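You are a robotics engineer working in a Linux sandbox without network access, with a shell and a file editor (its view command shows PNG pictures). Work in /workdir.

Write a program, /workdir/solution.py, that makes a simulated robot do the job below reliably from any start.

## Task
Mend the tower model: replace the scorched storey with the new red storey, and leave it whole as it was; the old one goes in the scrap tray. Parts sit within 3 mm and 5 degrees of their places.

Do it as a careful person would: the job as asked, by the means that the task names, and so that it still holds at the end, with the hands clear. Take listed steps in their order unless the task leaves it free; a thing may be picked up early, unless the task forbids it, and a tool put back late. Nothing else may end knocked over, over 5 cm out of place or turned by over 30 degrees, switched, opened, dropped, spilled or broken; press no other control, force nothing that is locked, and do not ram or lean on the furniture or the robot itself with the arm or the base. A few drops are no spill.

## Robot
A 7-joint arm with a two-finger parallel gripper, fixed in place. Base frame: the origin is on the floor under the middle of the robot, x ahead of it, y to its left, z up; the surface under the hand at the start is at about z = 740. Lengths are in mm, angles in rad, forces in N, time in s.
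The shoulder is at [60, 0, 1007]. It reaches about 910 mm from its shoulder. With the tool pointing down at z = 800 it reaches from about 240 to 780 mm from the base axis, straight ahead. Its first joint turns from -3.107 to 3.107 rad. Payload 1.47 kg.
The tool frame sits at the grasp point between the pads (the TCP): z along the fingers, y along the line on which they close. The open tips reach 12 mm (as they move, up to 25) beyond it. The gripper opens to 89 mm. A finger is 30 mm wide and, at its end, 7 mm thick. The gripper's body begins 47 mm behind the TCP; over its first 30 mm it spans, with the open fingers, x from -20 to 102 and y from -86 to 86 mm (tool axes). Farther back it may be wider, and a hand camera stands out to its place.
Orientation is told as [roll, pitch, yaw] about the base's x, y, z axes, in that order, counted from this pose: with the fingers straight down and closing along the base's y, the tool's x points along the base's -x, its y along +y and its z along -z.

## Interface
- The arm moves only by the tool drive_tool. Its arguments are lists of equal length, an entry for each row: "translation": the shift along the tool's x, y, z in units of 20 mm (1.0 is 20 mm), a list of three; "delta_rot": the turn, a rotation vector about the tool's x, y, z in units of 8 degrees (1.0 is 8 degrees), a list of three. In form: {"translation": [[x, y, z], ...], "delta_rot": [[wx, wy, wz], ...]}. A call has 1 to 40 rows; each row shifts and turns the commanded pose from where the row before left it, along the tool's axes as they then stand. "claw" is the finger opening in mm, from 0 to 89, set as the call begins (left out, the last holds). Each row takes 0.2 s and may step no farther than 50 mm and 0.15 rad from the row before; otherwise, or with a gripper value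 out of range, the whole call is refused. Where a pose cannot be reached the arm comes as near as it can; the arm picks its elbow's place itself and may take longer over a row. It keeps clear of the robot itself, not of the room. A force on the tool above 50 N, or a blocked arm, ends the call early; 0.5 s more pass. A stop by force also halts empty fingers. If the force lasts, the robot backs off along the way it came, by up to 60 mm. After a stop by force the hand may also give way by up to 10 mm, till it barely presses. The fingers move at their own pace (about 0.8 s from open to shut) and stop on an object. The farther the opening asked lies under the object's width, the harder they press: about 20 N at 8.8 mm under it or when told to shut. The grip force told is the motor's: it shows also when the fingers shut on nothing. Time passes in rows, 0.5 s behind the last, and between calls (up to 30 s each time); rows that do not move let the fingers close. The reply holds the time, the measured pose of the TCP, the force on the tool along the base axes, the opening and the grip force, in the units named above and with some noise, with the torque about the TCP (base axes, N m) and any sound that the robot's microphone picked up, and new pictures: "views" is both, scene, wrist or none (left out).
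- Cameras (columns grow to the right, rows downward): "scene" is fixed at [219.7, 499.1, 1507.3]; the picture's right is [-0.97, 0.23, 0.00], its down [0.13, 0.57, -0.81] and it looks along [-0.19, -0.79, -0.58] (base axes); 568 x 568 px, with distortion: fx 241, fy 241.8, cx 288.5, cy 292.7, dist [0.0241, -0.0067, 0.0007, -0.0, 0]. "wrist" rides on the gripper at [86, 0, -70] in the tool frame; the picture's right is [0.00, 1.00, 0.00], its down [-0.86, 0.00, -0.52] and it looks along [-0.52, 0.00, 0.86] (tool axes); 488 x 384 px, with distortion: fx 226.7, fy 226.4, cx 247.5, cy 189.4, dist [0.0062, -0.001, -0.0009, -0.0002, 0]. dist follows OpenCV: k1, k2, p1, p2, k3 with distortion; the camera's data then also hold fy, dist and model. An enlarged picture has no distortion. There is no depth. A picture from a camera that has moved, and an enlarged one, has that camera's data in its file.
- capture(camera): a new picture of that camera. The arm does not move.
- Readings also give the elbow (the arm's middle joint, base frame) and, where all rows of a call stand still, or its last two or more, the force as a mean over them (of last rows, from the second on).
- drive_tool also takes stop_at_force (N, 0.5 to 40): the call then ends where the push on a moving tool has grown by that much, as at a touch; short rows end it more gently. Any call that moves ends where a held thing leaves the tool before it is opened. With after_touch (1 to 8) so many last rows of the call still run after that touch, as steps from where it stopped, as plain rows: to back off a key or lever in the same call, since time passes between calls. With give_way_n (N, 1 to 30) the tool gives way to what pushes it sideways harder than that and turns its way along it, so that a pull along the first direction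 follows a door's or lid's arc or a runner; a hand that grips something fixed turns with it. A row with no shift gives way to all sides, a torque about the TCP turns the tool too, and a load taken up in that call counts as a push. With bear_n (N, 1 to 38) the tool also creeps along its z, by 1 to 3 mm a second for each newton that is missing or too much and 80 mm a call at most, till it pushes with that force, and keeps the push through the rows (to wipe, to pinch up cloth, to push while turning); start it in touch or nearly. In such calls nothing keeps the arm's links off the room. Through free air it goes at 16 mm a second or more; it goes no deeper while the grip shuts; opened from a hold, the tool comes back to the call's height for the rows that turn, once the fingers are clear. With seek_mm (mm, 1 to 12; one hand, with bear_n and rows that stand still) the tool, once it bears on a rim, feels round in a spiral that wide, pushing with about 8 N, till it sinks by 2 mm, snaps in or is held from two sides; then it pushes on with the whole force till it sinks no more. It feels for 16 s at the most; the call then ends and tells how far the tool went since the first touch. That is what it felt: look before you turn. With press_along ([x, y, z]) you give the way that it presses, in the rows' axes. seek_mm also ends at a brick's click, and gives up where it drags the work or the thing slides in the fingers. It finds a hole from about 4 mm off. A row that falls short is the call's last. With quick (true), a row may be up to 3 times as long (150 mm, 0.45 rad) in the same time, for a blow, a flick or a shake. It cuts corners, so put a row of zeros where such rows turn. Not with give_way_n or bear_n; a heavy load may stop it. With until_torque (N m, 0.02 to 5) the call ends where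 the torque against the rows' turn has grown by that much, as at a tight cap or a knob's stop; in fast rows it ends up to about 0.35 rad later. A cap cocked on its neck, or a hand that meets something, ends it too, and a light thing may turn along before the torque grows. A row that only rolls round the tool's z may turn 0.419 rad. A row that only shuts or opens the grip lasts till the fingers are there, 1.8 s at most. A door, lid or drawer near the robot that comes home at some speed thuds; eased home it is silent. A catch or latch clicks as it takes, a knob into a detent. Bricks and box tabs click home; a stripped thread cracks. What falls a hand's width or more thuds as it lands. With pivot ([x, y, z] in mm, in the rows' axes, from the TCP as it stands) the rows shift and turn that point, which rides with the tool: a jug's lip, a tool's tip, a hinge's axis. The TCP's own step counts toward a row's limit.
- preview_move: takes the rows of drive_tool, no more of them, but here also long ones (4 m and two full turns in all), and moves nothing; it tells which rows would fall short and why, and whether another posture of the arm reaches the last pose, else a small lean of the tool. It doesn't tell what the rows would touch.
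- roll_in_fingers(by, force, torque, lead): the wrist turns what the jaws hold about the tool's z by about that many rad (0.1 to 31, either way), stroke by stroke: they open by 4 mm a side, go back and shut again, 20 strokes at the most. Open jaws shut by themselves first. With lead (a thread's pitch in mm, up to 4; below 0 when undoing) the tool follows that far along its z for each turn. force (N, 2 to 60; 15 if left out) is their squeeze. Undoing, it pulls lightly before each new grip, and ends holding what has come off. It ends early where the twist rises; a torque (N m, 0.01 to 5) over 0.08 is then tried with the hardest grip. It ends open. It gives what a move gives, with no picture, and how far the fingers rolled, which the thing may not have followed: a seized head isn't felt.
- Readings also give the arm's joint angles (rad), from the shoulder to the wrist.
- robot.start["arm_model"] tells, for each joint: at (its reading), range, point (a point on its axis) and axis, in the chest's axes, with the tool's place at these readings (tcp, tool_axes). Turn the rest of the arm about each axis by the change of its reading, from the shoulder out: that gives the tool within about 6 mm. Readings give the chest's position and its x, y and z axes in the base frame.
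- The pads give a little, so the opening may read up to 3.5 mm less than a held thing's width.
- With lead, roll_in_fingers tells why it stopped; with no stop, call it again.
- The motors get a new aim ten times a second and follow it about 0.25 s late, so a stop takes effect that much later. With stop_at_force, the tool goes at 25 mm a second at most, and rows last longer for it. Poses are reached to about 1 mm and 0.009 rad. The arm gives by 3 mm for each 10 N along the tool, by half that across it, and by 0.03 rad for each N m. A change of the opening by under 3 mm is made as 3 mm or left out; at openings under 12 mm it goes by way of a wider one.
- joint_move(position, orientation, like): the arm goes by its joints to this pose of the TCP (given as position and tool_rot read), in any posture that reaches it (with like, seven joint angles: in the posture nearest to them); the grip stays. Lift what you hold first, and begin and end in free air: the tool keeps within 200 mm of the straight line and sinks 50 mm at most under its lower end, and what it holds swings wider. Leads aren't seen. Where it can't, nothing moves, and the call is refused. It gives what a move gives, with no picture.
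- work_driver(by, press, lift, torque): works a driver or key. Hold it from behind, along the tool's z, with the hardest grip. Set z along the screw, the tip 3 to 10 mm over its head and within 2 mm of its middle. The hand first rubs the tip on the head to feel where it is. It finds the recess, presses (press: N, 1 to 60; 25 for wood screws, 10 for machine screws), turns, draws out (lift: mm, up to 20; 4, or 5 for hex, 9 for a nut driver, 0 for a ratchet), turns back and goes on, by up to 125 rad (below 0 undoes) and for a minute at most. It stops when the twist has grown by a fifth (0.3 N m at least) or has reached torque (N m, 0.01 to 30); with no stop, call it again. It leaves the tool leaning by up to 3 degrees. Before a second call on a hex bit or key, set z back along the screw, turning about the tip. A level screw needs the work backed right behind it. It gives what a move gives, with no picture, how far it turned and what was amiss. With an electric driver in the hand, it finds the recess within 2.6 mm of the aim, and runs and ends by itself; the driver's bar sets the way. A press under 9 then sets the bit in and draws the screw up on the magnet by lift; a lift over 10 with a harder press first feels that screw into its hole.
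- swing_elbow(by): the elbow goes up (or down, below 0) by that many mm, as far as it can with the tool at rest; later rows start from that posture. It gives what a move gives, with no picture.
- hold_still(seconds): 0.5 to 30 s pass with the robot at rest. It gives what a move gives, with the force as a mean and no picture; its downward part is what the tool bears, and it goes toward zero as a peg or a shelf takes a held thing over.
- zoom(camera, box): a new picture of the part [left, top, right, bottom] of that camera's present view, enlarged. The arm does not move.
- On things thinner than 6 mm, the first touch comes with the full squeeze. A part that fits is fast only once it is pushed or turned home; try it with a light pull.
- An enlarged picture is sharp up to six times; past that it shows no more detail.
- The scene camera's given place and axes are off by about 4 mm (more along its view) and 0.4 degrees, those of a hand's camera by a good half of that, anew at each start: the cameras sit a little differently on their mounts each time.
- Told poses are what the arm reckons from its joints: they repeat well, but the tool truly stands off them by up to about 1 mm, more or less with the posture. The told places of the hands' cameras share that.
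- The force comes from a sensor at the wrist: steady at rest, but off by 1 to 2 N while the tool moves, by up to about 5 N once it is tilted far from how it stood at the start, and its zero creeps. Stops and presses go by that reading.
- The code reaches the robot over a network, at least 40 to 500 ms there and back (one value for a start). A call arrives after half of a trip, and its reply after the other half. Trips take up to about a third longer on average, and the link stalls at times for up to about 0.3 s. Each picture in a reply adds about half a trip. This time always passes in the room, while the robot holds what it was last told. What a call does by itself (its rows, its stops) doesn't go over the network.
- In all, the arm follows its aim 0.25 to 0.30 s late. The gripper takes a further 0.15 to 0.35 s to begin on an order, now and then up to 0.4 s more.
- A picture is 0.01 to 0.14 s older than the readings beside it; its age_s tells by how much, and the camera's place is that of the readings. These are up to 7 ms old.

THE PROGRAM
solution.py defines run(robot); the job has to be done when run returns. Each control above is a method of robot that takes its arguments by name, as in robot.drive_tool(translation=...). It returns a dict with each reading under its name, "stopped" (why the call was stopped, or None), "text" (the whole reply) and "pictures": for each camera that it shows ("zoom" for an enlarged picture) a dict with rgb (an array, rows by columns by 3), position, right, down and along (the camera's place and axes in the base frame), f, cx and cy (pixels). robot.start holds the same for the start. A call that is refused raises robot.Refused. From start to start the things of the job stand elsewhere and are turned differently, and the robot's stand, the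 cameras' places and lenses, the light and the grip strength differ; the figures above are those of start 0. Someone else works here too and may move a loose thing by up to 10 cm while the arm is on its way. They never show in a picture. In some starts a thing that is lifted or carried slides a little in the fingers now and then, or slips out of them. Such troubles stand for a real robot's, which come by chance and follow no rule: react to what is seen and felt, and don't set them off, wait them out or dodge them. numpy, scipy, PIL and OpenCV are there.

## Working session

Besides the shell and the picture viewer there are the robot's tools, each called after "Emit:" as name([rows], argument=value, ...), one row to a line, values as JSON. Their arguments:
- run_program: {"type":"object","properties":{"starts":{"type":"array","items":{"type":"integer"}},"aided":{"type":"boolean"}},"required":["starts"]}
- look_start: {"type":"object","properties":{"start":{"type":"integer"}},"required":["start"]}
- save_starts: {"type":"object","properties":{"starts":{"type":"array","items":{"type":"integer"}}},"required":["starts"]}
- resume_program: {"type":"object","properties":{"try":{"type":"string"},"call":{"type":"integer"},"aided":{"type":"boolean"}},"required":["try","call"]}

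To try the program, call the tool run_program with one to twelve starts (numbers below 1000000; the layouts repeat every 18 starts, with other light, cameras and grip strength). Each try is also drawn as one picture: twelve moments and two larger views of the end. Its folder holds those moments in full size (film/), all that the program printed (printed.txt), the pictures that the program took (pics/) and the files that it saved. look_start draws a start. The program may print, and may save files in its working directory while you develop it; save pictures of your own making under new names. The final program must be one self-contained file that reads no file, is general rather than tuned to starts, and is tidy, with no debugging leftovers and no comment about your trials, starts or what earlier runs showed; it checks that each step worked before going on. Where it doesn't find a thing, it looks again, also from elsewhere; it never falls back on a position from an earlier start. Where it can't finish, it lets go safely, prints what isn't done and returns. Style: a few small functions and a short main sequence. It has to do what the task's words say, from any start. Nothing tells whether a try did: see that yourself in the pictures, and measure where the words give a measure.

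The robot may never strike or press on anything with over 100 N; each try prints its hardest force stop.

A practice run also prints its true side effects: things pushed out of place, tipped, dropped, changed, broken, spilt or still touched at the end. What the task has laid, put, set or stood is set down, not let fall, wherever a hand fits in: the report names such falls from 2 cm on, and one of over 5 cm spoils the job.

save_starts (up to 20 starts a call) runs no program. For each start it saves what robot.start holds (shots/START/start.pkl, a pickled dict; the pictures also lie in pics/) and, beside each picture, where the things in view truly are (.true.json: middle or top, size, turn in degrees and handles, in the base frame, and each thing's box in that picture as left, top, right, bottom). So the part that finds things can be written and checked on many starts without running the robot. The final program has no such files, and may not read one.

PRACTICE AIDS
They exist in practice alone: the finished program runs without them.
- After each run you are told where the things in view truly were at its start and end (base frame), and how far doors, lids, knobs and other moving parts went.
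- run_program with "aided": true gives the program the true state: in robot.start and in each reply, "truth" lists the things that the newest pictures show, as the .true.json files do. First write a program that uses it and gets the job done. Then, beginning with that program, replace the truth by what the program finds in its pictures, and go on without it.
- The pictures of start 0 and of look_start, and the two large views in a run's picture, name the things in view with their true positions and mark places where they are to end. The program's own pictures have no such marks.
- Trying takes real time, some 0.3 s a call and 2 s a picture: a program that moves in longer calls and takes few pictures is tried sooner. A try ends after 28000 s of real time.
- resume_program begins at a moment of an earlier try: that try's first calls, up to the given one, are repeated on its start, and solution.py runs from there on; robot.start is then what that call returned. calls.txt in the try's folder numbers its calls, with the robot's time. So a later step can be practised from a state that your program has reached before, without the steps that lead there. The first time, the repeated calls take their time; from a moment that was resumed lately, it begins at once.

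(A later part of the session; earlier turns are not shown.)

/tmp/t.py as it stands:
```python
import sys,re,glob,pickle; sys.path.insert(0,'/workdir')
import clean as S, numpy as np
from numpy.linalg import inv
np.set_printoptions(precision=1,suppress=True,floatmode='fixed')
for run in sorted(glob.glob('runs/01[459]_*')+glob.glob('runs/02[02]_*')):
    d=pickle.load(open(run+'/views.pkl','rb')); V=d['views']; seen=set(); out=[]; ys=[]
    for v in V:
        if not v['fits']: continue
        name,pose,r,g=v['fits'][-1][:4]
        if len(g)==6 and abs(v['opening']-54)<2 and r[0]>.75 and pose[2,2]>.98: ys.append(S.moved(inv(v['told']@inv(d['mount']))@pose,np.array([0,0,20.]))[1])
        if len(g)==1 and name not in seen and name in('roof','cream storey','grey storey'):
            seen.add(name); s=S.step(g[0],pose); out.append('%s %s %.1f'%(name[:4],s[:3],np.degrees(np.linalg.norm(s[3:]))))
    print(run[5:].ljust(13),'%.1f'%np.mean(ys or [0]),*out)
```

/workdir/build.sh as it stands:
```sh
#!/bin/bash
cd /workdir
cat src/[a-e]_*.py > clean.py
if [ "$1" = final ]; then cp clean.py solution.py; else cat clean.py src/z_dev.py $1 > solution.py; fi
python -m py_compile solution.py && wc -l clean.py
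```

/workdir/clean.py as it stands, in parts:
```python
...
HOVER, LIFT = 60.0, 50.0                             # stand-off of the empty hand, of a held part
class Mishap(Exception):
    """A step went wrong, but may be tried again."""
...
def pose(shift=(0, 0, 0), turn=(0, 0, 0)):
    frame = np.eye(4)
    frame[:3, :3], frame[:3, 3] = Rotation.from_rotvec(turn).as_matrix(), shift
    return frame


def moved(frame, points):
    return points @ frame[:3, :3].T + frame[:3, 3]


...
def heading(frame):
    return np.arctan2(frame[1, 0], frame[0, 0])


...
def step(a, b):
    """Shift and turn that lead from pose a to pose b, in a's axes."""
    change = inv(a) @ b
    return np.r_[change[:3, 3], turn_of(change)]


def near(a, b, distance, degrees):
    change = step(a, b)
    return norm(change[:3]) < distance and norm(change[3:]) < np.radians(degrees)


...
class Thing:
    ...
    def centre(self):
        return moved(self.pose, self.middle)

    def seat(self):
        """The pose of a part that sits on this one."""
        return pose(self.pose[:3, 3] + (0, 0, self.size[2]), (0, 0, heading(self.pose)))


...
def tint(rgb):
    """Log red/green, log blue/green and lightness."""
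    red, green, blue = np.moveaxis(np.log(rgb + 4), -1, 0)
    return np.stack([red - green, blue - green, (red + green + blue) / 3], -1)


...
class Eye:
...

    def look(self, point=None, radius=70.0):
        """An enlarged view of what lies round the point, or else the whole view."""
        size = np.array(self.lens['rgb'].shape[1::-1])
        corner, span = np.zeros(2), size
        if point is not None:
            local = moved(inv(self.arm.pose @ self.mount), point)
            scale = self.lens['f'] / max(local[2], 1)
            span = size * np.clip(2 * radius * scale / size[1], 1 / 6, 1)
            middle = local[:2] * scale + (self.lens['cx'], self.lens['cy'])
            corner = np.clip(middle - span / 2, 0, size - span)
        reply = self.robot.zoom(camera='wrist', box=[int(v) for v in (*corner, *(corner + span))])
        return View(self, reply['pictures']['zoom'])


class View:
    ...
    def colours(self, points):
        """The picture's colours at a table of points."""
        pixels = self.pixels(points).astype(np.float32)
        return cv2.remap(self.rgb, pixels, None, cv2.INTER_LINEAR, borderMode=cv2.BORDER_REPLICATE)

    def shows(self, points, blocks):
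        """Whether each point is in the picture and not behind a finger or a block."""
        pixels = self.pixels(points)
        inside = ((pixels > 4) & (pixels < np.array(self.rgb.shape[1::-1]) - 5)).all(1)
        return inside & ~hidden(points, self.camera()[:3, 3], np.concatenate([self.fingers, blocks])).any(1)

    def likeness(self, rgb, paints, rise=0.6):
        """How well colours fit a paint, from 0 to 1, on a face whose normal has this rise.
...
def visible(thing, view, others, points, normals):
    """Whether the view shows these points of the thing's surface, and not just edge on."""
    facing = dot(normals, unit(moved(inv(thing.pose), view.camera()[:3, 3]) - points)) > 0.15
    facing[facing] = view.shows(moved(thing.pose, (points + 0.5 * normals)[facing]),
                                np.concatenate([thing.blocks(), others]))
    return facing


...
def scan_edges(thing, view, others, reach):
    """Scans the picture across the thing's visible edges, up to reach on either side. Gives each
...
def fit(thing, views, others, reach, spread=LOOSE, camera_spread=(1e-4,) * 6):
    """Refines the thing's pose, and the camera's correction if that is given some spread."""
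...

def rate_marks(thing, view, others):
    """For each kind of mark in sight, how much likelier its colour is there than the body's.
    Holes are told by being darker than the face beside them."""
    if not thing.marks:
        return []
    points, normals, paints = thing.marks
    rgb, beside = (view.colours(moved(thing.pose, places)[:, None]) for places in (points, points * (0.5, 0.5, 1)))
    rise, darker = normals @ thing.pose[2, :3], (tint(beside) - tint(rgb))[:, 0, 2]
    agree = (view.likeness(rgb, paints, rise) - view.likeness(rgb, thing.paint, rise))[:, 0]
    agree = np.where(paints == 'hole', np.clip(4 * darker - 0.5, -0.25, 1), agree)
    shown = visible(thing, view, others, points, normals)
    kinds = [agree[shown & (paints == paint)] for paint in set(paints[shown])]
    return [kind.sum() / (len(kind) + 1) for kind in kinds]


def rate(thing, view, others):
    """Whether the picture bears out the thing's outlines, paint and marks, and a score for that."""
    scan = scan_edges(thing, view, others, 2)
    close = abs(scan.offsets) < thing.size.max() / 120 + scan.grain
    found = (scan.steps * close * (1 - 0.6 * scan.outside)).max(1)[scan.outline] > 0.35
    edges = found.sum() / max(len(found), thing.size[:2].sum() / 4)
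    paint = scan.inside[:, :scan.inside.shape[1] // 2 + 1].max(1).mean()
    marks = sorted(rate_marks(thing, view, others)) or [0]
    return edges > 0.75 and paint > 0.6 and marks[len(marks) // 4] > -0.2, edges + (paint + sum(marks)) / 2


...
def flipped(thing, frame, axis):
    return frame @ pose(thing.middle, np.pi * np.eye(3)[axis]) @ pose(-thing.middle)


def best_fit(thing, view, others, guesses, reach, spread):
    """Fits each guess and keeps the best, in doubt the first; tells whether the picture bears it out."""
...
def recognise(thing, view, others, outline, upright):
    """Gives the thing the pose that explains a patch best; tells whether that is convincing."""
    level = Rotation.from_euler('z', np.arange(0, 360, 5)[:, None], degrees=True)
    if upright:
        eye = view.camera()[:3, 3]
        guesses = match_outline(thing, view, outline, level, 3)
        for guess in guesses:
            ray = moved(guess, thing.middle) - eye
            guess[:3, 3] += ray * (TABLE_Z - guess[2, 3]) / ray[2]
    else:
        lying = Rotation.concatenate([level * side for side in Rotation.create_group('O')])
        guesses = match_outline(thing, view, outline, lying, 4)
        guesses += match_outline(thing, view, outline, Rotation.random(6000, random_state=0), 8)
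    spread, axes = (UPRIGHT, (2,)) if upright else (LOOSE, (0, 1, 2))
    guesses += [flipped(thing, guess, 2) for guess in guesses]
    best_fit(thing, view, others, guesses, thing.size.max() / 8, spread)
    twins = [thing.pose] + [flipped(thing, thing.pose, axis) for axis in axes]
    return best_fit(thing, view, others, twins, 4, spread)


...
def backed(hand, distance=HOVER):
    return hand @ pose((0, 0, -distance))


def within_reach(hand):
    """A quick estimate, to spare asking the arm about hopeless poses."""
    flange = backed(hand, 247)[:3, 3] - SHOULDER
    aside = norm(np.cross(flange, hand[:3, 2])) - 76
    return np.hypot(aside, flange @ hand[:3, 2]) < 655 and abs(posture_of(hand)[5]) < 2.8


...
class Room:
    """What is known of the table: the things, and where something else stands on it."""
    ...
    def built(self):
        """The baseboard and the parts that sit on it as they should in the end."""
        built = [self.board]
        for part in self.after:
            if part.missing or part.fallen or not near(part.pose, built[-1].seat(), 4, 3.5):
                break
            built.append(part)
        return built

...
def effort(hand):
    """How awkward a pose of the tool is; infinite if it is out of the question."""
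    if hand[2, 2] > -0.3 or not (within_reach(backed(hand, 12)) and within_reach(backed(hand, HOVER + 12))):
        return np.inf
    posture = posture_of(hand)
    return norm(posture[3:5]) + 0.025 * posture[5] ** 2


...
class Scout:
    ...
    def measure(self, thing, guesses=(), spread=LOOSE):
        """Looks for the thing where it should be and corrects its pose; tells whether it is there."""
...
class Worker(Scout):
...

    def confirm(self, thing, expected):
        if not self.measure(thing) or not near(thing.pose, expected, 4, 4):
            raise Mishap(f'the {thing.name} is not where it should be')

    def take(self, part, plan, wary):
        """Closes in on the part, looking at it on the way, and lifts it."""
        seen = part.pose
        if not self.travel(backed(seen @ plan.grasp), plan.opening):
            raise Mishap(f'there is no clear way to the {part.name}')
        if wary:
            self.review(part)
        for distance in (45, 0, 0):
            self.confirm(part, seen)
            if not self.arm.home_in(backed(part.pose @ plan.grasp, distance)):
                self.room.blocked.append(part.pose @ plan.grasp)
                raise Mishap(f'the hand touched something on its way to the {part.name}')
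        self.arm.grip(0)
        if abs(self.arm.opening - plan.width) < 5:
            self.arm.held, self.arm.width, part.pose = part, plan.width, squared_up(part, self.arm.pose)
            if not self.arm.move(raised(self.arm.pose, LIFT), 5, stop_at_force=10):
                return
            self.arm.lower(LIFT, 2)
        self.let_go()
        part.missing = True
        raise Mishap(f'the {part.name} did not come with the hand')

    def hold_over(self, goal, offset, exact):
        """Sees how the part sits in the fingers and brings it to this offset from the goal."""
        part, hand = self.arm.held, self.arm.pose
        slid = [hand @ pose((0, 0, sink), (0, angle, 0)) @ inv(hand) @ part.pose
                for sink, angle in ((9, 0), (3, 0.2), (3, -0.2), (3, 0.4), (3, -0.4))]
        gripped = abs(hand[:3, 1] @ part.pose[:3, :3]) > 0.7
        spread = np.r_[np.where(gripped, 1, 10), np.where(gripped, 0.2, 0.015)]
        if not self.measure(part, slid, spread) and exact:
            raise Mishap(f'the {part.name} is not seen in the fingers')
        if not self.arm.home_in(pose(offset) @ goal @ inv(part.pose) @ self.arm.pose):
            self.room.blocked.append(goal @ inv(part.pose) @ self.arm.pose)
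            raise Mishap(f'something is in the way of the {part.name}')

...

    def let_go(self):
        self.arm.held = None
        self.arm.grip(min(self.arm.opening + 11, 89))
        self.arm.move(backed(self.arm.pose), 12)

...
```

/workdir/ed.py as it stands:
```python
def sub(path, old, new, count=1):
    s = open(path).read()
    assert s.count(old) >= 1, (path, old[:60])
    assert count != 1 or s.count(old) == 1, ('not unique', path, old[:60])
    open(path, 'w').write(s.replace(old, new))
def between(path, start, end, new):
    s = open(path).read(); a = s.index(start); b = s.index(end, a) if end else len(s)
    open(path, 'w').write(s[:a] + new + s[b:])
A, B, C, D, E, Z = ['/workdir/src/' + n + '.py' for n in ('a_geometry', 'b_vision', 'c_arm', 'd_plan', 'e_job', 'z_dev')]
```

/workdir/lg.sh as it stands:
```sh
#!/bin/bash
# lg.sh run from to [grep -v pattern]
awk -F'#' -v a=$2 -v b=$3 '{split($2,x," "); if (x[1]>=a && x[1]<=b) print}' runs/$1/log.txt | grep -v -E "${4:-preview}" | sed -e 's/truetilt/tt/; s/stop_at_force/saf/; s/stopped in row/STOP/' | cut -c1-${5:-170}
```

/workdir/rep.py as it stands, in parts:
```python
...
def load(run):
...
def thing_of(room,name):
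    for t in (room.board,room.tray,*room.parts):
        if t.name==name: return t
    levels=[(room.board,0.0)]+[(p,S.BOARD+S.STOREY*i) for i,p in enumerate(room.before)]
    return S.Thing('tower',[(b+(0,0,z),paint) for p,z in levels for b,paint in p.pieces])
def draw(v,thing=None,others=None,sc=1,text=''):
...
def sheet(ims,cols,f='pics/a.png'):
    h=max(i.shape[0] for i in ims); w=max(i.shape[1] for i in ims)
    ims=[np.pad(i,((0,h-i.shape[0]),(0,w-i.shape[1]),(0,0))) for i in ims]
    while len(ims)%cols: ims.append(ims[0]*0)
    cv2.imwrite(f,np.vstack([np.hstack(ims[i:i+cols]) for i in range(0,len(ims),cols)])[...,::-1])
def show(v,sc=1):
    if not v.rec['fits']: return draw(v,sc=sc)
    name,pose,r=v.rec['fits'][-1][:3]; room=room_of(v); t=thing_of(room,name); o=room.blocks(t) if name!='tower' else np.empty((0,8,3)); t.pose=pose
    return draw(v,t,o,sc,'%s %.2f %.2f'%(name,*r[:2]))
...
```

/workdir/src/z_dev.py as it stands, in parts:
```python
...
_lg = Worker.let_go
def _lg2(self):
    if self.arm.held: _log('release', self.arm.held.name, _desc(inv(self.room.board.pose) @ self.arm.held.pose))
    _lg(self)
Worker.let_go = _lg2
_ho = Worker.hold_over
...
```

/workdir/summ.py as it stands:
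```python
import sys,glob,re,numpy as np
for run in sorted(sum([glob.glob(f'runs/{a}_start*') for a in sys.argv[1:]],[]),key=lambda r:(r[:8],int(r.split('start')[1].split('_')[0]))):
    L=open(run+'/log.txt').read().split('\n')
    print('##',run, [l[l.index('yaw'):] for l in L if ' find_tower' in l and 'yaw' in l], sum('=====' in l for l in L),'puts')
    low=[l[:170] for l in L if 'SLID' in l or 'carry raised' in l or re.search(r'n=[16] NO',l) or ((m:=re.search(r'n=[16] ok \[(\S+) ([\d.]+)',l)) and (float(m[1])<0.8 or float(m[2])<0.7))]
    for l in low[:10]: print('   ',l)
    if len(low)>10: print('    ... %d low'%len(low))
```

```bash
cd /workdir && cp -r src src_v4 && python - <<'EOF'
from ed import *
between(B,'def rate_marks(','def rate(thing','''def rate_marks(thing, view, others):
    """For each kind of mark in sight, how much likelier its colour is there than the body's.
    Pegs are told by differing from what is on both sides of them, and holes by being darker."""
    if not thing.marks:
        return []
    points, normals, paints = thing.marks
    rgb = view.colours(moved(thing.pose, points[:, None] + [(0, 0, 0), (7, 0, 0), (-7, 0, 0), (0, 7, 0), (0, -7, 0)]))
    rise, change = normals @ thing.pose[2, :3], tint(rgb[:, 1:]) - tint(rgb[:, :1])
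    agree = (view.likeness(rgb, paints, rise) - view.likeness(rgb, thing.paint, rise))[:, 0]
    contrast = np.where(paints[:, None] == 'hole', change[..., 2], norm(change, axis=2))
    contrast = contrast.reshape(-1, 2, 2).min(2).max(1)
    agree = np.where(np.isin(paints, ('hole', 'wood')), np.clip(5 * contrast - 0.5, -0.5, 1), agree)
    shown = visible(thing, view, others, points, normals)
    kinds = [agree[shown & (paints == paint)] for paint in set(paints[shown])]
    return [kind.sum() / (len(kind) + 1) for kind in kinds]


''')
sub(B,'''    rgb = view.colours(moved(thing.pose, points[:, None] + [(0, 0, 0), (7, 0, 0), (-7, 0, 0), (0, 7, 0), (0, -7, 0)]))
''','''    cross = [(0, 0, 0), (7, 0, 0), (-7, 0, 0), (0, 7, 0), (0, -7, 0)]
    rgb = view.colours(moved(thing.pose, points[:, None] + cross))
''')
sub(B,'marks[len(marks) // 4] > -0.2,','marks[len(marks) // 4] > -0.35,')
sub(B,'''    def look(self, point=None''','''    def centre_on(self, part):
        """A held part sits midway between the fingers: takes what it seems to be off for the camera's error."""
        hand = self.arm.pose
        off = np.clip(moved(inv(hand), part.centre())[1], -1, 1)
        self.correction = pose(-off * self.mount[1, :3]) @ self.correction
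        part.pose = pose(-off * hand[:3, 1]) @ part.pose

    def look(self, point=None''')
sub(C,'''def within_reach(hand):
    """A quick estimate, to spare asking the arm about hopeless poses."""''','''def within_reach(hand, margin=0.0):
    """A quick estimate, to spare asking the arm about hopeless poses."""''')
sub(C,'< 655 and','< 650 - margin and')
sub(D,'''not (within_reach(backed(hand, 12)) and within_reach(backed(hand, HOVER + 12))):''','''not all(within_reach(backed(hand, back), 10) for back in (12, HOVER + 12)):''')
sub(D,'built[-1].seat(), 4, 3.5)','built[-1].seat(), 5, 3.5)')
sub(E,'''    def confirm(self, thing, expected):
        if not self.measure(thing) or not near(thing.pose, expected, 4, 4):
            raise Mishap(f'the {thing.name} is not where it should be')
''','''    def confirm(self, part, expected):
        twins = [flipped(part, part.pose, axis) for axis in range(3)]
        if not self.measure(part, twins) or not near(part.pose, expected, 5, 4):
            raise Mishap(f'the {part.name} is not where it should be')
''')
sub(E,'''        self.let_go()
        part.missing = True
        raise Mishap(f'the {part.name} did not''','''        self.let_go(part)
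        raise Mishap(f'the {part.name} did not''')
sub(E,'''        if not self.measure(part, slid, spread) and exact:
''','''        if self.measure(part, slid, spread):
            self.eye.centre_on(part)
        elif exact:
''')
sub(E,'''                self.let_go()
                self.measure(part)''','''                self.let_go(part)
                self.measure(part)''')
sub(E,'''    def let_go(self):
        self.arm.held = None
''','''    def let_go(self, part):
        """Opens the fingers and backs off. The part counts as missing till it is seen again."""
        self.arm.held, part.missing = None, True
''')
sub(E,'''            part.missing = True
            self.let_go()
''','''            self.let_go(part)
''')
sub(Z,'def _lg2(self):','def _lg2(self, part):')
sub(Z,'    _lg(self)\n','    _lg(self, part)\n')
EOF
sed -i 's/n=\[16\]/n=[146]/g' summ.py; ./build.sh; grep -n "let_go" clean.py; python - <<'EOF'
import pickle,numpy as np
d=pickle.load(open('/workdir/runs/022_start107/views.pkl','rb')); print(np.round(d['mount'],2))
EOF
sed -i 's/^VAR=.*/VAR=[old]/' twins.py; OMP_NUM_THREADS=1 OPENBLAS_NUM_THREADS=1 timeout 560 python twins.py
```

```text
1157 clean.py
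1037:        self.let_go(part)
1068:                self.let_go(part)
1076:    def let_go(self, part):
1114:            self.let_go(part)
[[ -0.    -0.86  -0.52  85.6 ]
 [  1.    -0.    -0.    -1.4 ]
 [  0.    -0.52   0.86 -70.  ]
 [  0.     0.     0.     1.  ]]
spot upright 88
  var 0 unconv 0 wrong 0 <.1 0 pct [0.25 0.27 0.34 0.56] twins conv 229
spot tumbled 47
  var 0 unconv 0 wrong 0 <.1 1 pct [0.09 0.14 0.2  0.54] twins conv 84
meas upright 534
  var 0 unconv 0 wrong 0 <.1 0 pct [0.15 0.22 0.3  0.38] twins conv 1146
meas tumbled 93
  var 0 unconv 0 wrong 1 <.1 2 pct [-0.02  0.12  0.21  0.55] twins conv 169
```

Emit:
run_program(starts=[12,17,0,16,9,11], aided=true)

```text
start 12: the program ran to its end; ended at 385 s after 350 calls; force stops 0; side effects: none; picture: runs/023_start12/film.png
truly, at the start (base frame, mm): grey storey middle [569.0, -428.0, 775.0], turned -135.0 degrees; red storey middle [613.0, -269.0, 759.0], turned -161.0 degrees; cream storey middle [566.0, -424.0, 837.0], turned -135.0 degrees; yellow storey middle [569.0, -428.0, 868.0], turned -135.0 degrees; blue storey middle [566.0, -424.0, 899.0], turned -135.0 degrees; white storey middle [569.0, -428.0, 930.0], turned -135.0 degrees; model roof middle [569.0, -428.0, 964.0], turned -135.0 degrees; scorched storey middle [569.0, -428.0, 806.0], turned -135.0 degrees; scrap tray top [375.0, -700.0, 744.0], turned -135.0 degrees
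truly, at the end (base frame, mm): grey storey middle [570.0, -428.0, 775.0], turned -135.0 degrees; red storey middle [570.0, -428.0, 806.0], turned -135.0 degrees; cream storey middle [567.0, -424.0, 837.0], turned -135.0 degrees; yellow storey middle [570.0, -427.0, 868.0], turned -135.0 degrees; blue storey middle [567.0, -423.0, 899.0], turned -135.0 degrees; white storey middle [570.0, -427.0, 930.0], turned -135.0 degrees; model roof middle [570.0, -426.0, 964.0], turned -135.0 degrees; scorched storey middle [371.0, -698.0, 763.0], turned -165.0 degrees; scrap tray top [375.0, -700.0, 744.0], turned -135.0 degrees; tower baseboard middle [569.0, -428.0, 752.0], turned -135.0 degrees
The tower is mended.
t=385 calls=350 cpu=16

start 17: the program ran to its end; ended at 450 s after 373 calls; force stops 0; side effects: none; picture: runs/023_start17/film.png
truly, at the start (base frame, mm): grey storey middle [569.0, -428.0, 775.0], turned -135.0 degrees; red storey middle [529.0, -259.0, 759.0], turned -128.0 degrees; cream storey middle [566.0, -424.0, 837.0], turned -135.0 degrees; yellow storey middle [569.0, -428.0, 868.0], turned -135.0 degrees; blue storey middle [566.0, -424.0, 899.0], turned -135.0 degrees; white storey middle [569.0, -428.0, 930.0], turned -135.0 degrees; model roof middle [569.0, -428.0, 964.0], turned -135.0 degrees; scorched storey middle [569.0, -428.0, 806.0], turned -135.0 degrees; scrap tray top [375.0, -700.0, 744.0], turned -135.0 degrees
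truly, at the end (base frame, mm): grey storey middle [569.0, -428.0, 775.0], turned -135.0 degrees; red storey middle [569.0, -428.0, 806.0], turned -135.0 degrees; cream storey middle [566.0, -424.0, 837.0], turned -135.0 degrees; yellow storey middle [570.0, -427.0, 868.0], turned -135.0 degrees; blue storey middle [566.0, -424.0, 899.0], turned -135.0 degrees; white storey middle [569.0, -428.0, 930.0], turned -135.0 degrees; model roof middle [570.0, -428.0, 964.0], turned -135.0 degrees; scorched storey middle [373.0, -698.0, 763.0], turned -135.0 degrees; scrap tray top [375.0, -700.0, 744.0], turned -135.0 degrees; tower baseboard middle [569.0, -428.0, 752.0], turned -135.0 degrees
The tower is mended.
t=449 calls=373 cpu=17

start 0: the program ran to its end; ended at 420 s after 345 calls; force stops 0; side effects: none; picture: runs/023_start0/film.png
truly, at the start (base frame, mm): grey storey middle [534.0, -463.0, 775.0], turned -135.0 degrees; red storey middle [607.0, -264.0, 759.0], turned -27.0 degrees; cream storey middle [530.0, -460.0, 837.0], turned -135.0 degrees; yellow storey middle [534.0, -463.0, 868.0], turned -135.0 degrees; blue storey middle [530.0, -460.0, 899.0], turned -135.0 degrees; white storey middle [534.0, -463.0, 930.0], turned -135.0 degrees; model roof middle [534.0, -463.0, 964.0], turned -135.0 degrees; scorched storey middle [534.0, -463.0, 806.0], turned -135.0 degrees; scrap tray top [339.0, -735.0, 744.0], turned -135.0 degrees
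truly, at the end (base frame, mm): grey storey middle [534.0, -463.0, 775.0], turned -135.0 degrees; red storey middle [534.0, -463.0, 806.0], turned -135.0 degrees; cream storey middle [530.0, -460.0, 837.0], turned -135.0 degrees; yellow storey middle [534.0, -464.0, 868.0], turned -135.0 degrees; blue storey middle [530.0, -459.0, 899.0], turned -135.0 degrees; white storey middle [534.0, -463.0, 930.0], turned -135.0 degrees; model roof middle [534.0, -464.0, 964.0], turned -135.0 degrees; scorched storey middle [340.0, -738.0, 763.0], turned -135.0 degrees; scrap tray top [339.0, -735.0, 744.0], turned -135.0 degrees; tower baseboard middle [534.0, -463.0, 752.0], turned -135.0 degrees
The tower is mended.
t=420 calls=345 cpu=15

start 16: the program ran to its end; ended at 443 s after 331 calls; force stops 0; side effects: none; picture: runs/023_start16/film.png
truly, at the start (base frame, mm): grey storey middle [534.0, -322.0, 775.0], turned -135.0 degrees; red storey middle [669.0, -245.0, 759.0], turned -155.0 degrees; cream storey middle [530.0, -318.0, 837.0], turned -135.0 degrees; yellow storey middle [534.0, -322.0, 868.0], turned -135.0 degrees; blue storey middle [530.0, -318.0, 899.0], turned -135.0 degrees; white storey middle [534.0, -322.0, 930.0], turned -135.0 degrees; model roof middle [534.0, -322.0, 964.0], turned -135.0 degrees; scorched storey middle [534.0, -322.0, 806.0], turned -135.0 degrees; scrap tray top [339.0, -594.0, 744.0], turned -135.0 degrees
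truly, at the end (base frame, mm): grey storey middle [534.0, -322.0, 775.0], turned -135.0 degrees; red storey middle [534.0, -322.0, 806.0], turned -135.0 degrees; cream storey middle [531.0, -319.0, 837.0], turned -135.0 degrees; yellow storey middle [534.0, -322.0, 868.0], turned -135.0 degrees; blue storey middle [530.0, -319.0, 899.0], turned -135.0 degrees; white storey middle [534.0, -322.0, 930.0], turned -135.0 degrees; model roof middle [534.0, -322.0, 964.0], turned -135.0 degrees; scorched storey middle [338.0, -594.0, 763.0], turned -135.0 degrees; scrap tray top [339.0, -594.0, 744.0], turned -135.0 degrees; tower baseboard middle [534.0, -322.0, 752.0], turned -135.0 degrees
The tower is mended.
t=442 calls=331 cpu=17

start 9: the program ran to its end; ended at 393 s after 347 calls; force stops 0; side effects: none; picture: runs/023_start9/film.png
truly, at the start (base frame, mm): grey storey middle [499.0, -357.0, 775.0], turned -135.0 degrees; red storey middle [614.0, -259.0, 759.0], turned 58.0 degrees; cream storey middle [495.0, -354.0, 837.0], turned -135.0 degrees; yellow storey middle [499.0, -357.0, 868.0], turned -135.0 degrees; blue storey middle [495.0, -354.0, 899.0], turned -135.0 degrees; white storey middle [499.0, -357.0, 930.0], turned -135.0 degrees; model roof middle [498.0, -357.0, 964.0], turned -135.0 degrees; scorched storey middle [499.0, -357.0, 806.0], turned -135.0 degrees; scrap tray top [304.0, -629.0, 744.0], turned -135.0 degrees; tower baseboard middle [499.0, -357.0, 752.0], turned -135.0 degrees
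truly, at the end (base frame, mm): grey storey middle [499.0, -357.0, 775.0], turned -135.0 degrees; red storey middle [499.0, -357.0, 806.0], turned -135.0 degrees; cream storey middle [496.0, -353.0, 837.0], turned -135.0 degrees; yellow storey middle [500.0, -357.0, 868.0], turned -135.0 degrees; blue storey middle [496.0, -353.0, 899.0], turned -134.0 degrees; white storey middle [499.0, -356.0, 930.0], turned -135.0 degrees; model roof middle [499.0, -356.0, 964.0], turned -135.0 degrees; scorched storey middle [308.0, -632.0, 763.0], turned -135.0 degrees; scrap tray top [304.0, -629.0, 744.0], turned -135.0 degrees; tower baseboard middle [499.0, -357.0, 752.0], turned -135.0 degrees
the white storey is not where it should be; trying again
The tower is mended.
t=393 calls=347 cpu=18

start 11: the program ran to its end; ended at 459 s after 344 calls; force stops 0; side effects: none; picture: runs/023_start11/film.png
truly, at the start (base frame, mm): grey storey middle [569.0, -357.0, 775.0], turned -135.0 degrees; red storey middle [620.0, -163.0, 759.0], turned 74.0 degrees; cream storey middle [566.0, -354.0, 837.0], turned -135.0 degrees; yellow storey middle [569.0, -357.0, 868.0], turned -135.0 degrees; blue storey middle [566.0, -354.0, 899.0], turned -135.0 degrees; white storey middle [569.0, -357.0, 930.0], turned -135.0 degrees; model roof middle [569.0, -357.0, 964.0], turned -135.0 degrees; scorched storey middle [569.0, -357.0, 806.0], turned -135.0 degrees; scrap tray top [375.0, -629.0, 744.0], turned -135.0 degrees
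truly, at the end (base frame, mm): grey storey middle [569.0, -357.0, 775.0], turned -135.0 degrees; red storey middle [569.0, -358.0, 806.0], turned -135.0 degrees; cream storey middle [565.0, -354.0, 837.0], turned -135.0 degrees; yellow storey middle [569.0, -358.0, 868.0], turned -135.0 degrees; blue storey middle [565.0, -354.0, 899.0], turned -135.0 degrees; white storey middle [569.0, -358.0, 930.0], turned -135.0 degrees; model roof middle [569.0, -357.0, 964.0], turned -135.0 degrees; scorched storey middle [374.0, -628.0, 763.0], turned -165.0 degrees; scrap tray top [375.0, -629.0, 744.0], turned -135.0 degrees; tower baseboard middle [569.0, -357.0, 752.0], turned -135.0 degrees
the yellow storey slipped out of the fingers; trying again
The tower is mended.
t=459 calls=344 cpu=18
```

```bash
cd /workdir && python /tmp/t.py >/dev/null 2>&1; python summ.py 023 | cut -c1-200; grep -E "=====|release" runs/023_start12/log.txt | tail -12 | cut -c1-170; sed -n '/choose red/,$p' runs/023_start12/log.txt | grep -E "best_fit|choose" | cut -c1-180 | awk 'NR>36' | head -24; grep -B1 "carry raised" runs/023_start9/log.txt | cut -c1-200
```

```text
## runs/023_start0 ['yaw -135.0 tilt 0.1 ERR [-0.2 -1.4 -0.9] -0.0 truetilt 0 corr [1.2513 -1.5429 0.3523 -0.0053 0.0010 0.0027] (1.4s)'] 12 puts
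## runs/023_start9 ['yaw -134.9 tilt 0.2 ERR [1.2 -0.7 -1.3] 0.1 truetilt 0 corr [-0.6914 0.6659 2.4146 -0.0002 0.0010 -0.0039] (1.4s)'] 12 puts
     323.9 #284 best_fit white storey n=4 NO [0.17 0.21 -0.24 0.00] [374.9 -231.4 740.4] yaw -136.8 tilt 5.9 ERR [38.5 -41.2 0.3] -1.8 truetilt 0 (0.1s)
     323.9 #284 carry raised Mishap('the white storey is not where it should be')
     326.9 #287 best_fit white storey n=4 NO [0.75 1.00] [441.1 -303.3 802.0] yaw -124.2 tilt 84.4 ERR [116.8 -128.0 44.5] 10.8 truetilt 0 (0.1s)
## runs/023_start11 ['yaw -135.0 tilt 0.1 ERR [0.7 -1.0 -0.7] -0.0 truetilt 0 corr [-0.8265 0.3710 0.1374 0.0010 0.0006 0.0008] (1.6s)'] 12 puts
     147.4 #110 carry raised Mishap('the yellow storey slipped out of the fingers')
## runs/023_start12 ['yaw -135.3 tilt 0.1 ERR [-0.6 1.4 -0.5] -0.3 truetilt 0 corr [-1.4560 1.0402 0.1942 -0.0050 -0.0021 0.0042] (1.4s)'] 12 puts
## runs/023_start16 ['yaw -135.0 tilt 0.1 ERR [0.9 -0.5 -0.6] 0.0 truetilt 0 corr [2.4443 -0.0250 -0.2947 0.0008 0.0021 0.0004] (1.5s)'] 12 puts
## runs/023_start17 ['yaw -135.1 tilt 0.0 ERR [1.6 1.2 -1.3] -0.1 truetilt 0 corr [1.1704 -1.4495 -1.0756 -0.0037 -0.0020 0.0038] (1.4s)'] 12 puts
 224.7 #199 release red storey [-1.0 1.2 48.2] yaw -0.4 tilt 0.6
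 227.5 #202 put =========== red storey [-0.6 0.7 47.6] yaw -0.4 tilt 0.4 off [0.5 0.3 -1.3 -0.0 -0.3 -0.5] (0.3s)
 255.0 #227 release cream storey [-1.7 1.3 79.0] yaw 0.4 tilt 0.3
 258.0 #230 put =========== cream storey [-1.5 1.1 79.2] yaw 0.3 tilt 0.4 off [-0.3 0.7 0.4 0.1 -0.3 0.2] (0.4s)
 285.8 #256 release yellow storey [-1.8 0.7 109.2] yaw 0.3 tilt 0.2
 288.6 #259 put =========== yellow storey [-0.9 0.7 109.7] yaw 0.3 tilt 0.4 off [0.3 0.3 -0.4 -0.0 -0.3 0.2] (0.4s)
 316.8 #286 release blue storey [-1.0 0.2 141.3] yaw -0.3 tilt 0.3
 319.8 #289 put =========== blue storey [-0.2 0.6 140.7] yaw -0.4 tilt 0.5 off [1.0 0.1 -0.1 -0.1 -0.4 -0.5] (0.5s)
 347.2 #316 release white storey [-1.8 0.5 172.6] yaw 0.0 tilt 0.1
 350.2 #319 put =========== white storey [-1.7 0.6 171.8] yaw 0.1 tilt 0.3 off [-0.5 0.1 -0.1 -0.0 -0.2 -0.0] (0.4s)
 380.0 #345 release roof [-2.0 -0.6 202.9] yaw -0.0 tilt 0.2
 383.0 #348 put =========== roof [-0.9 0.1 202.7] yaw -0.1 tilt 0.4 off [0.5 -0.3 -0.5 0.0 -0.3 -0.2] (0.4s)
 330.6 #303 best_fit white storey n=4 ok [0.99 1.00 0.67 0.80] [441.8 -298.5 740.5] yaw -135.6 tilt 0.3 ERR [-0.1 1.5 0.5] -0.6 truetilt 0 (0.1s)
 339.0 #310 best_fit white storey n=6 ok [0.96 1.00 0.51 0.80] [570.2 -427.3 960.9] yaw -135.7 tilt 0.5 ERR [-0.6 0.7 -0.1] -0.7 truetilt 0 (0.1s)
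 342.1 #313 best_fit white storey n=6 ok [0.99 1.00 0.67 0.80] [569.8 -426.0 931.6] yaw -135.7 tilt 0.6 ERR [-0.0 1.0 0.6] -0.7 truetilt 0 (0.1s)
 350.2 #319 best_fit white storey n=1 ok [0.97 1.00 0.59 0.80] [569.8 -425.9 911.3] yaw -135.2 tilt 0.2 ERR [-0.1 1.1 0.3] -0.2 truetilt 0 (0.0s)
 350.2 #320 choose roof 1 goals lee 5 -> ('[0.0 -2.1 31.8]', 54.0, '[-0.13 -0.12 0.16]', '[-0.12 -0.12 -0.09]', '[-1.8 0.6 202.8] yaw 0.1 tilt 0.1') (0.1s)
 352.2 #323 best_fit white storey n=4 ok [0.95 0.96 0.61 0.80] [569.6 -426.0 911.7] yaw -135.3 tilt 0.3 ERR [-0.4 1.1 0.7] -0.3 truetilt 0 (0.1s)
 357.6 #328 best_fit roof n=4 ok [1.00 0.93 0.33] [408.1 -500.3 740.4] yaw -135.8 tilt 0.3 ERR [-0.8 0.8 0.4] -0.8 truetilt 0 (0.1s)
 361.9 #332 best_fit roof n=4 ok [1.00 0.96 0.33] [407.9 -500.2 740.2] yaw -136.0 tilt 0.4 ERR [-0.9 0.8 0.2] -1.0 truetilt 0 (0.1s)
 364.5 #334 best_fit roof n=4 ok [1.00 0.98 0.33] [408.3 -500.3 740.5] yaw -135.9 tilt 0.3 ERR [-0.6 0.8 0.5] -0.9 truetilt 0 (0.1s)
 373.1 #341 best_fit roof n=6 ok [0.93 0.98 0.33] [569.8 -425.8 992.7] yaw -135.3 tilt 0.2 ERR [-0.2 1.2 0.7] -0.3 truetilt 1 (0.1s)
 375.4 #343 best_fit roof n=6 ok [0.93 0.99 0.33] [568.8 -426.9 962.4] yaw -135.3 tilt 0.3 ERR [-1.3 1.2 0.4] -0.3 truetilt 1 (0.1s)
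 383.0 #348 best_fit roof n=1 ok [0.98 0.95 0.55] [568.8 -426.2 942.2] yaw -135.4 tilt 0.3 ERR [-1.1 -0.1 0.2] -0.4 truetilt 0 (0.0s)
 323.9 #284 best_fit white storey n=4 NO [0.17 0.21 -0.24 0.00] [374.9 -231.4 740.4] yaw -136.8 tilt 5.9 ERR [38.5 -41.2 0.3] -1.8 truetilt 0 (0.1s)
 323.9 #284 carry raised Mishap('the white storey is not where it should be')
```

```bash
cd /workdir && ./lg.sh 023_start9 283 292 'preview|drive' 190; python rep.py runs/023_start9 284 286 287 288
```

```text
 323.9 #284 best_fit white storey n=4 NO [0.17 0.21 -0.24 0.00] [374.9 -231.4 740.4] yaw -136.8 tilt 5.9 ERR [38.5 -41.2 0.3] -1.8 tt 0 (0.1s)
 323.9 #284 carry raised Mishap('the white storey is not where it should be')
 326.9 #287 best_fit white storey n=22 ok [0.78 1.00 -0.25] [462.9 -325.0 805.1] yaw -124.3 tilt 95.6 ERR [111.2 -122.3 43.7] 10.7 tt 0 (0.3s)
 326.9 #287 best_fit white storey n=4 NO [0.75 1.00] [441.1 -303.3 802.0] yaw -124.2 tilt 84.4 ERR [116.8 -128.0 44.5] 10.8 tt 0 (0.1s)
 326.9 #288 best_fit white storey n=20 ok [0.97 1.00 0.67 0.80] [337.7 -189.4 739.2] yaw -134.4 tilt 0.1 ERR [-0.3 -0.4 -0.8] 0.6 tt 0 (0.4s)
 326.9 #288 best_fit white storey n=4 ok [0.97 1.00 0.67 0.80] [337.7 -189.5 739.3] yaw -134.4 tilt 0.1 ERR [-0.2 -0.5 -0.7] 0.6 tt 0 (0.1s)
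 326.9 #288 spot ('white storey', True) (1.1s)
 326.9 #289 choose white storey 1 goals lee 5 -> ('[0.0 0.0 27.5]', 54.0, '[-0.00 0.00 -0.18]', '[0.00 0.00 -0.09]', '[0.3 -0.6 171.2] yaw 0.5 tilt 0.2') (0.1s)
 326.9 #290 route ['[374 -232 957]', '[499 -357 957]'] (0.1s)
```

View /workdir/pics/a.png

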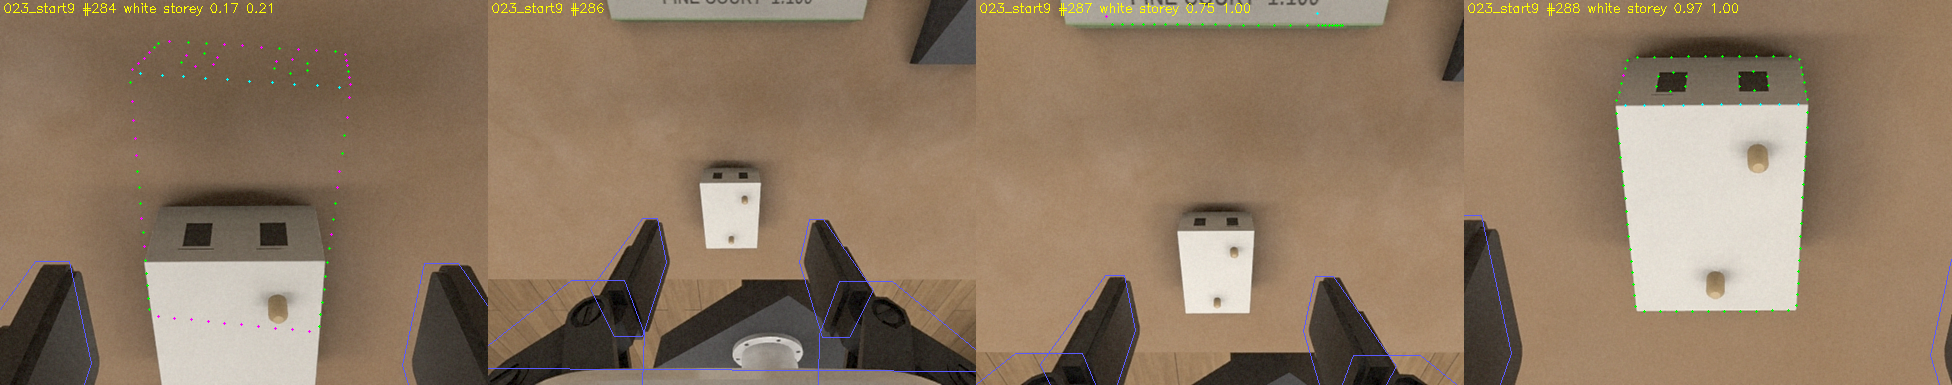

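```bash
cd /workdir && python - <<'EOF'
from ed import *
sub(B,'''    return best_fit(thing, view, others, twins, 4, spread)
''','''    convincing = best_fit(thing, view, others, twins, 4, spread)
    return convincing and (upright or view.shows(moved(thing.pose, thing.corners), others[:0]).mean() > 0.5)
''')
EOF
./build.sh t_drop.py
```

```text
1158 clean.py
```

Emit:
run_program(starts=[20,22,23,29,33,35], aided=true)

```text
start 20: the program ran to its end; ended at 551 s after 424 calls; force stops 0; side effects: none; picture: runs/024_start20/film.png
truly, at the start (base frame, mm): grey storey middle [499.0, -357.0, 775.0], turned -135.0 degrees; red storey middle [627.0, -83.0, 759.0], turned -162.0 degrees; cream storey middle [495.0, -354.0, 837.0], turned -135.0 degrees; yellow storey middle [499.0, -357.0, 868.0], turned -135.0 degrees; blue storey middle [495.0, -354.0, 899.0], turned -135.0 degrees; white storey middle [499.0, -357.0, 930.0], turned -135.0 degrees; model roof middle [498.0, -357.0, 964.0], turned -135.0 degrees; scorched storey middle [499.0, -357.0, 806.0], turned -135.0 degrees; scrap tray top [304.0, -629.0, 744.0], turned -135.0 degrees
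truly, at the end (base frame, mm): grey storey middle [498.0, -357.0, 775.0], turned -135.0 degrees; red storey middle [498.0, -358.0, 806.0], turned -135.0 degrees; cream storey middle [494.0, -354.0, 837.0], turned -135.0 degrees; yellow storey middle [497.0, -358.0, 868.0], turned -135.0 degrees; blue storey middle [494.0, -354.0, 899.0], turned -135.0 degrees; white storey middle [497.0, -358.0, 930.0], turned -135.0 degrees; model roof middle [497.0, -359.0, 964.0], turned -135.0 degrees; scorched storey middle [301.0, -630.0, 763.0], turned -135.0 degrees; scrap tray top [304.0, -629.0, 744.0], turned -135.0 degrees; tower baseboard middle [498.0, -357.0, 752.0], turned -135.0 degrees
the white storey was dropped; trying again
the white storey slipped out of the fingers; trying again
the cream storey was dropped; trying again
The tower is mended.
t=551 calls=424 cpu=24

start 22: the program ran to its end; ended at 425 s after 376 calls; force stops 0; side effects: none; picture: runs/024_start22/film.png
truly, at the start (base frame, mm): grey storey middle [499.0, -357.0, 775.0], turned -135.0 degrees; red storey middle [574.0, -184.0, 759.0], turned 138.0 degrees; cream storey middle [495.0, -354.0, 837.0], turned -135.0 degrees; yellow storey middle [499.0, -357.0, 868.0], turned -135.0 degrees; blue storey middle [495.0, -354.0, 899.0], turned -135.0 degrees; white storey middle [499.0, -357.0, 930.0], turned -135.0 degrees; model roof middle [498.0, -357.0, 964.0], turned -135.0 degrees; scorched storey middle [499.0, -357.0, 806.0], turned -135.0 degrees; scrap tray top [304.0, -629.0, 744.0], turned -135.0 degrees
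truly, at the end (base frame, mm): grey storey middle [498.0, -357.0, 775.0], turned -135.0 degrees; red storey middle [498.0, -357.0, 806.0], turned -135.0 degrees; cream storey middle [495.0, -353.0, 837.0], turned -135.0 degrees; yellow storey middle [499.0, -357.0, 868.0], turned -135.0 degrees; blue storey middle [495.0, -353.0, 899.0], turned -135.0 degrees; white storey middle [499.0, -357.0, 930.0], turned -135.0 degrees; model roof middle [499.0, -357.0, 964.0], turned -135.0 degrees; scorched storey middle [303.0, -629.0, 763.0], turned -135.0 degrees; scrap tray top [304.0, -629.0, 744.0], turned -135.0 degrees; tower baseboard middle [499.0, -357.0, 752.0], turned -135.0 degrees
the roof was dropped; trying again
the roof was dropped; trying again
The tower is mended.
t=425 calls=376 cpu=21

start 23: the program ran to its end; ended at 522 s after 399 calls; force stops 0; side effects: none; picture: runs/024_start23/film.png
truly, at the start (base frame, mm): grey storey middle [534.0, -392.0, 775.0], turned -135.0 degrees; red storey middle [525.0, -169.0, 759.0], turned 118.0 degrees; cream storey middle [530.0, -389.0, 837.0], turned -135.0 degrees; yellow storey middle [534.0, -392.0, 868.0], turned -135.0 degrees; blue storey middle [530.0, -389.0, 899.0], turned -135.0 degrees; white storey middle [534.0, -392.0, 930.0], turned -135.0 degrees; model roof middle [534.0, -392.0, 964.0], turned -135.0 degrees; scorched storey middle [534.0, -392.0, 806.0], turned -135.0 degrees; scrap tray top [339.0, -665.0, 744.0], turned -135.0 degrees
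truly, at the end (base frame, mm): grey storey middle [534.0, -392.0, 775.0], turned -135.0 degrees; red storey middle [534.0, -391.0, 806.0], turned -135.0 degrees; cream storey middle [531.0, -388.0, 837.0], turned -135.0 degrees; yellow storey middle [535.0, -391.0, 868.0], turned -135.0 degrees; blue storey middle [531.0, -388.0, 899.0], turned -135.0 degrees; white storey middle [535.0, -391.0, 930.0], turned -135.0 degrees; model roof middle [534.0, -392.0, 964.0], turned -135.0 degrees; scorched storey middle [339.0, -665.0, 763.0], turned -165.0 degrees; scrap tray top [339.0, -665.0, 744.0], turned -135.0 degrees; tower baseboard middle [534.0, -392.0, 752.0], turned -135.0 degrees
the yellow storey was dropped; trying again
the yellow storey was dropped; trying again
the blue storey is not where it should be; trying again
The tower is mended.
t=522 calls=399 cpu=23

start 29: the program ran to its end; ended at 29 s after 17 calls; force stops 0; side effects: none; picture: runs/024_start29/film.png
truly, at the start (base frame, mm): grey storey middle [569.0, -357.0, 775.0], turned -135.0 degrees; red storey middle [620.0, -163.0, 759.0], turned 74.0 degrees; cream storey middle [566.0, -354.0, 837.0], turned -135.0 degrees; yellow storey middle [569.0, -357.0, 868.0], turned -135.0 degrees; blue storey middle [566.0, -354.0, 899.0], turned -135.0 degrees; white storey middle [569.0, -357.0, 930.0], turned -135.0 degrees; model roof middle [569.0, -357.0, 964.0], turned -135.0 degrees; scorched storey middle [569.0, -357.0, 806.0], turned -135.0 degrees; scrap tray top [375.0, -629.0, 744.0], turned -135.0 degrees
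truly, at the end (base frame, mm): grey storey middle [569.0, -357.0, 775.0], turned -135.0 degrees; red storey middle [620.0, -163.0, 759.0], turned 74.0 degrees; cream storey middle [566.0, -354.0, 837.0], turned -135.0 degrees; yellow storey middle [569.0, -357.0, 868.0], turned -135.0 degrees; blue storey middle [566.0, -354.0, 899.0], turned -135.0 degrees; white storey middle [569.0, -357.0, 930.0], turned -135.0 degrees; model roof middle [569.0, -357.0, 964.0], turned -135.0 degrees; scorched storey middle [569.0, -357.0, 806.0], turned -135.0 degrees; scrap tray top [375.0, -629.0, 744.0], turned -135.0 degrees; tower baseboard middle [569.0, -357.0, 752.0], turned -135.0 degrees
Stopped: the tower does not look as expected. Not done: put the scorched storey in the tray; set the red storey on the tower; set the cream storey on the tower; set the yellow storey on the tower; set the blue storey on the tower; set the white storey on the tower; set the roof on the tower.
t=29 calls=17 cpu=3

start 33: the program ran to its end; ended at 487 s after 387 calls; force stops 0; side effects: none; picture: runs/024_start33/film.png
truly, at the start (base frame, mm): grey storey middle [534.0, -463.0, 775.0], turned -135.0 degrees; red storey middle [621.0, -195.0, 759.0], turned 123.0 degrees; cream storey middle [530.0, -460.0, 837.0], turned -135.0 degrees; yellow storey middle [534.0, -463.0, 868.0], turned -135.0 degrees; blue storey middle [530.0, -460.0, 899.0], turned -135.0 degrees; white storey middle [534.0, -463.0, 930.0], turned -135.0 degrees; model roof middle [534.0, -463.0, 964.0], turned -135.0 degrees; scorched storey middle [534.0, -463.0, 806.0], turned -135.0 degrees; scrap tray top [339.0, -735.0, 744.0], turned -135.0 degrees
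truly, at the end (base frame, mm): grey storey middle [534.0, -463.0, 775.0], turned -135.0 degrees; red storey middle [533.0, -463.0, 806.0], turned -135.0 degrees; cream storey middle [529.0, -460.0, 837.0], turned -135.0 degrees; yellow storey middle [533.0, -464.0, 868.0], turned -135.0 degrees; blue storey middle [530.0, -460.0, 899.0], turned -135.0 degrees; white storey middle [533.0, -464.0, 930.0], turned -135.0 degrees; model roof middle [533.0, -464.0, 964.0], turned -135.0 degrees; scorched storey middle [337.0, -737.0, 763.0], turned -135.0 degrees; scrap tray top [339.0, -735.0, 744.0], turned -135.0 degrees; tower baseboard middle [534.0, -463.0, 752.0], turned -135.0 degrees
the yellow storey was dropped; trying again
the yellow storey was dropped; trying again
the white storey is not where it should be; trying again
The tower is mended.
t=487 calls=387 cpu=21

start 35: the program ran to its end; ended at 542 s after 485 calls; force stops 0; side effects: none; picture: runs/024_start35/film.png
truly, at the start (base frame, mm): grey storey middle [569.0, -428.0, 775.0], turned -135.0 degrees; red storey middle [529.0, -259.0, 759.0], turned -128.0 degrees; cream storey middle [566.0, -424.0, 837.0], turned -135.0 degrees; yellow storey middle [569.0, -428.0, 868.0], turned -135.0 degrees; blue storey middle [566.0, -424.0, 899.0], turned -135.0 degrees; white storey middle [569.0, -428.0, 930.0], turned -135.0 degrees; model roof middle [569.0, -428.0, 964.0], turned -135.0 degrees; scorched storey middle [569.0, -428.0, 806.0], turned -135.0 degrees; scrap tray top [375.0, -700.0, 744.0], turned -135.0 degrees
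truly, at the end (base frame, mm): grey storey middle [570.0, -428.0, 775.0], turned -135.0 degrees; red storey middle [570.0, -428.0, 806.0], turned -135.0 degrees; cream storey middle [566.0, -424.0, 837.0], turned -135.0 degrees; yellow storey middle [569.0, -428.0, 868.0], turned -135.0 degrees; blue storey middle [566.0, -424.0, 899.0], turned -135.0 degrees; white storey middle [569.0, -427.0, 930.0], turned -135.0 degrees; model roof middle [569.0, -427.0, 964.0], turned -135.0 degrees; scorched storey middle [374.0, -700.0, 763.0], turned -165.0 degrees; scrap tray top [375.0, -700.0, 744.0], turned -135.0 degrees; tower baseboard middle [569.0, -428.0, 752.0], turned -135.0 degrees
the scorched storey was dropped; trying again
the yellow storey was dropped; trying again
the blue storey is not where it should be; trying again
The tower is mended.
t=542 calls=485 cpu=26
```

```bash
cd /workdir && ./build.sh >/dev/null; cut -c1-200 runs/024_start29/log.txt | grep -v "drive\|route"; cat > /tmp/t2.py <<'EOF'
import sys; sys.path.insert(0,'/workdir')
from rep import *
V=load(sys.argv[1]); ims=[]
t=thing_of(S.Room(),'tower'); none=np.empty((0,8,3))
t.pose=[f for v in V for f in v.rec['fits'] if f[0]=='tower'][-1][1]
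W=[v for v in V if 'baseboard' in v.rec['poses']][:4]
eye=W[0].eye; eye.correction=np.eye(4)
for v in W: v.eye=eye
for i in range(len(W)): S.fit(t,W[:i+1],none,6,(9,9,2,.003,.003,.1),(2.5,)*3+(.004,)*3)
for v in W:
    scan=S.scan_edges(t,v,none,2)
    print(v.n,S.rate(t,v,none),'paint %.2f'%scan.inside[:, :scan.inside.shape[1] // 2 + 1].max(1).mean(),np.round(sorted(S.rate_marks(t,v,none)),2))
    ims.append(draw(v,t,none))
print(t.pose[:3,3],np.degrees(S.heading(t.pose)),S.step(np.eye(4),eye.correction),eye.table)
sheet([show(v) for v in V[:4]]+ims,4)
EOF
python /tmp/t2.py runs/024_start29
```

```text
   0.0 #2 best_fit tower n=6 ok [0.99 0.80 -0.21 0.00 0.00 0.00 0.22 0.50 0.63 0.85] [579.1 -358.6 740.0] yaw -135.0 tilt 0.1 (0.8s)
   0.0 #2 best_fit tower n=2 ok [0.99 0.80 -0.22 0.00 0.00 0.00 0.22 0.50 0.63 0.85] [579.1 -358.7 740.0] yaw -135.0 tilt 0.1 (0.3s)
   0.0 #2 spot ('tower', True) (1.1s)
  24.3 #14 find_tower raised Stuck('the tower does not look as expected')
5 (np.False_, np.float64(1.5195780152697362)) paint 0.83 [0.5  0.67]
8 (np.True_, np.float64(2.804901191440634)) paint 0.73 [0.   0.   0.   0.   0.61 0.74 0.75 0.83]
11 (np.False_, np.float64(1.7698375065362217)) paint 0.56 [0.   0.11 0.22 0.33 0.38 0.5  0.75]
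14 (np.False_, np.float64(2.237397907501565)) paint 0.65 [0.   0.23 0.3  0.33 0.5  0.67 0.69]
[ 571.22745256 -364.04252569  738.56464986] -135.30821311595867 [ 1.83124499 -2.82010427  0.48572743 -0.00552616  0.00635842  0.00343288] [ 0.24715209 -0.36772478  4.53322839]
```

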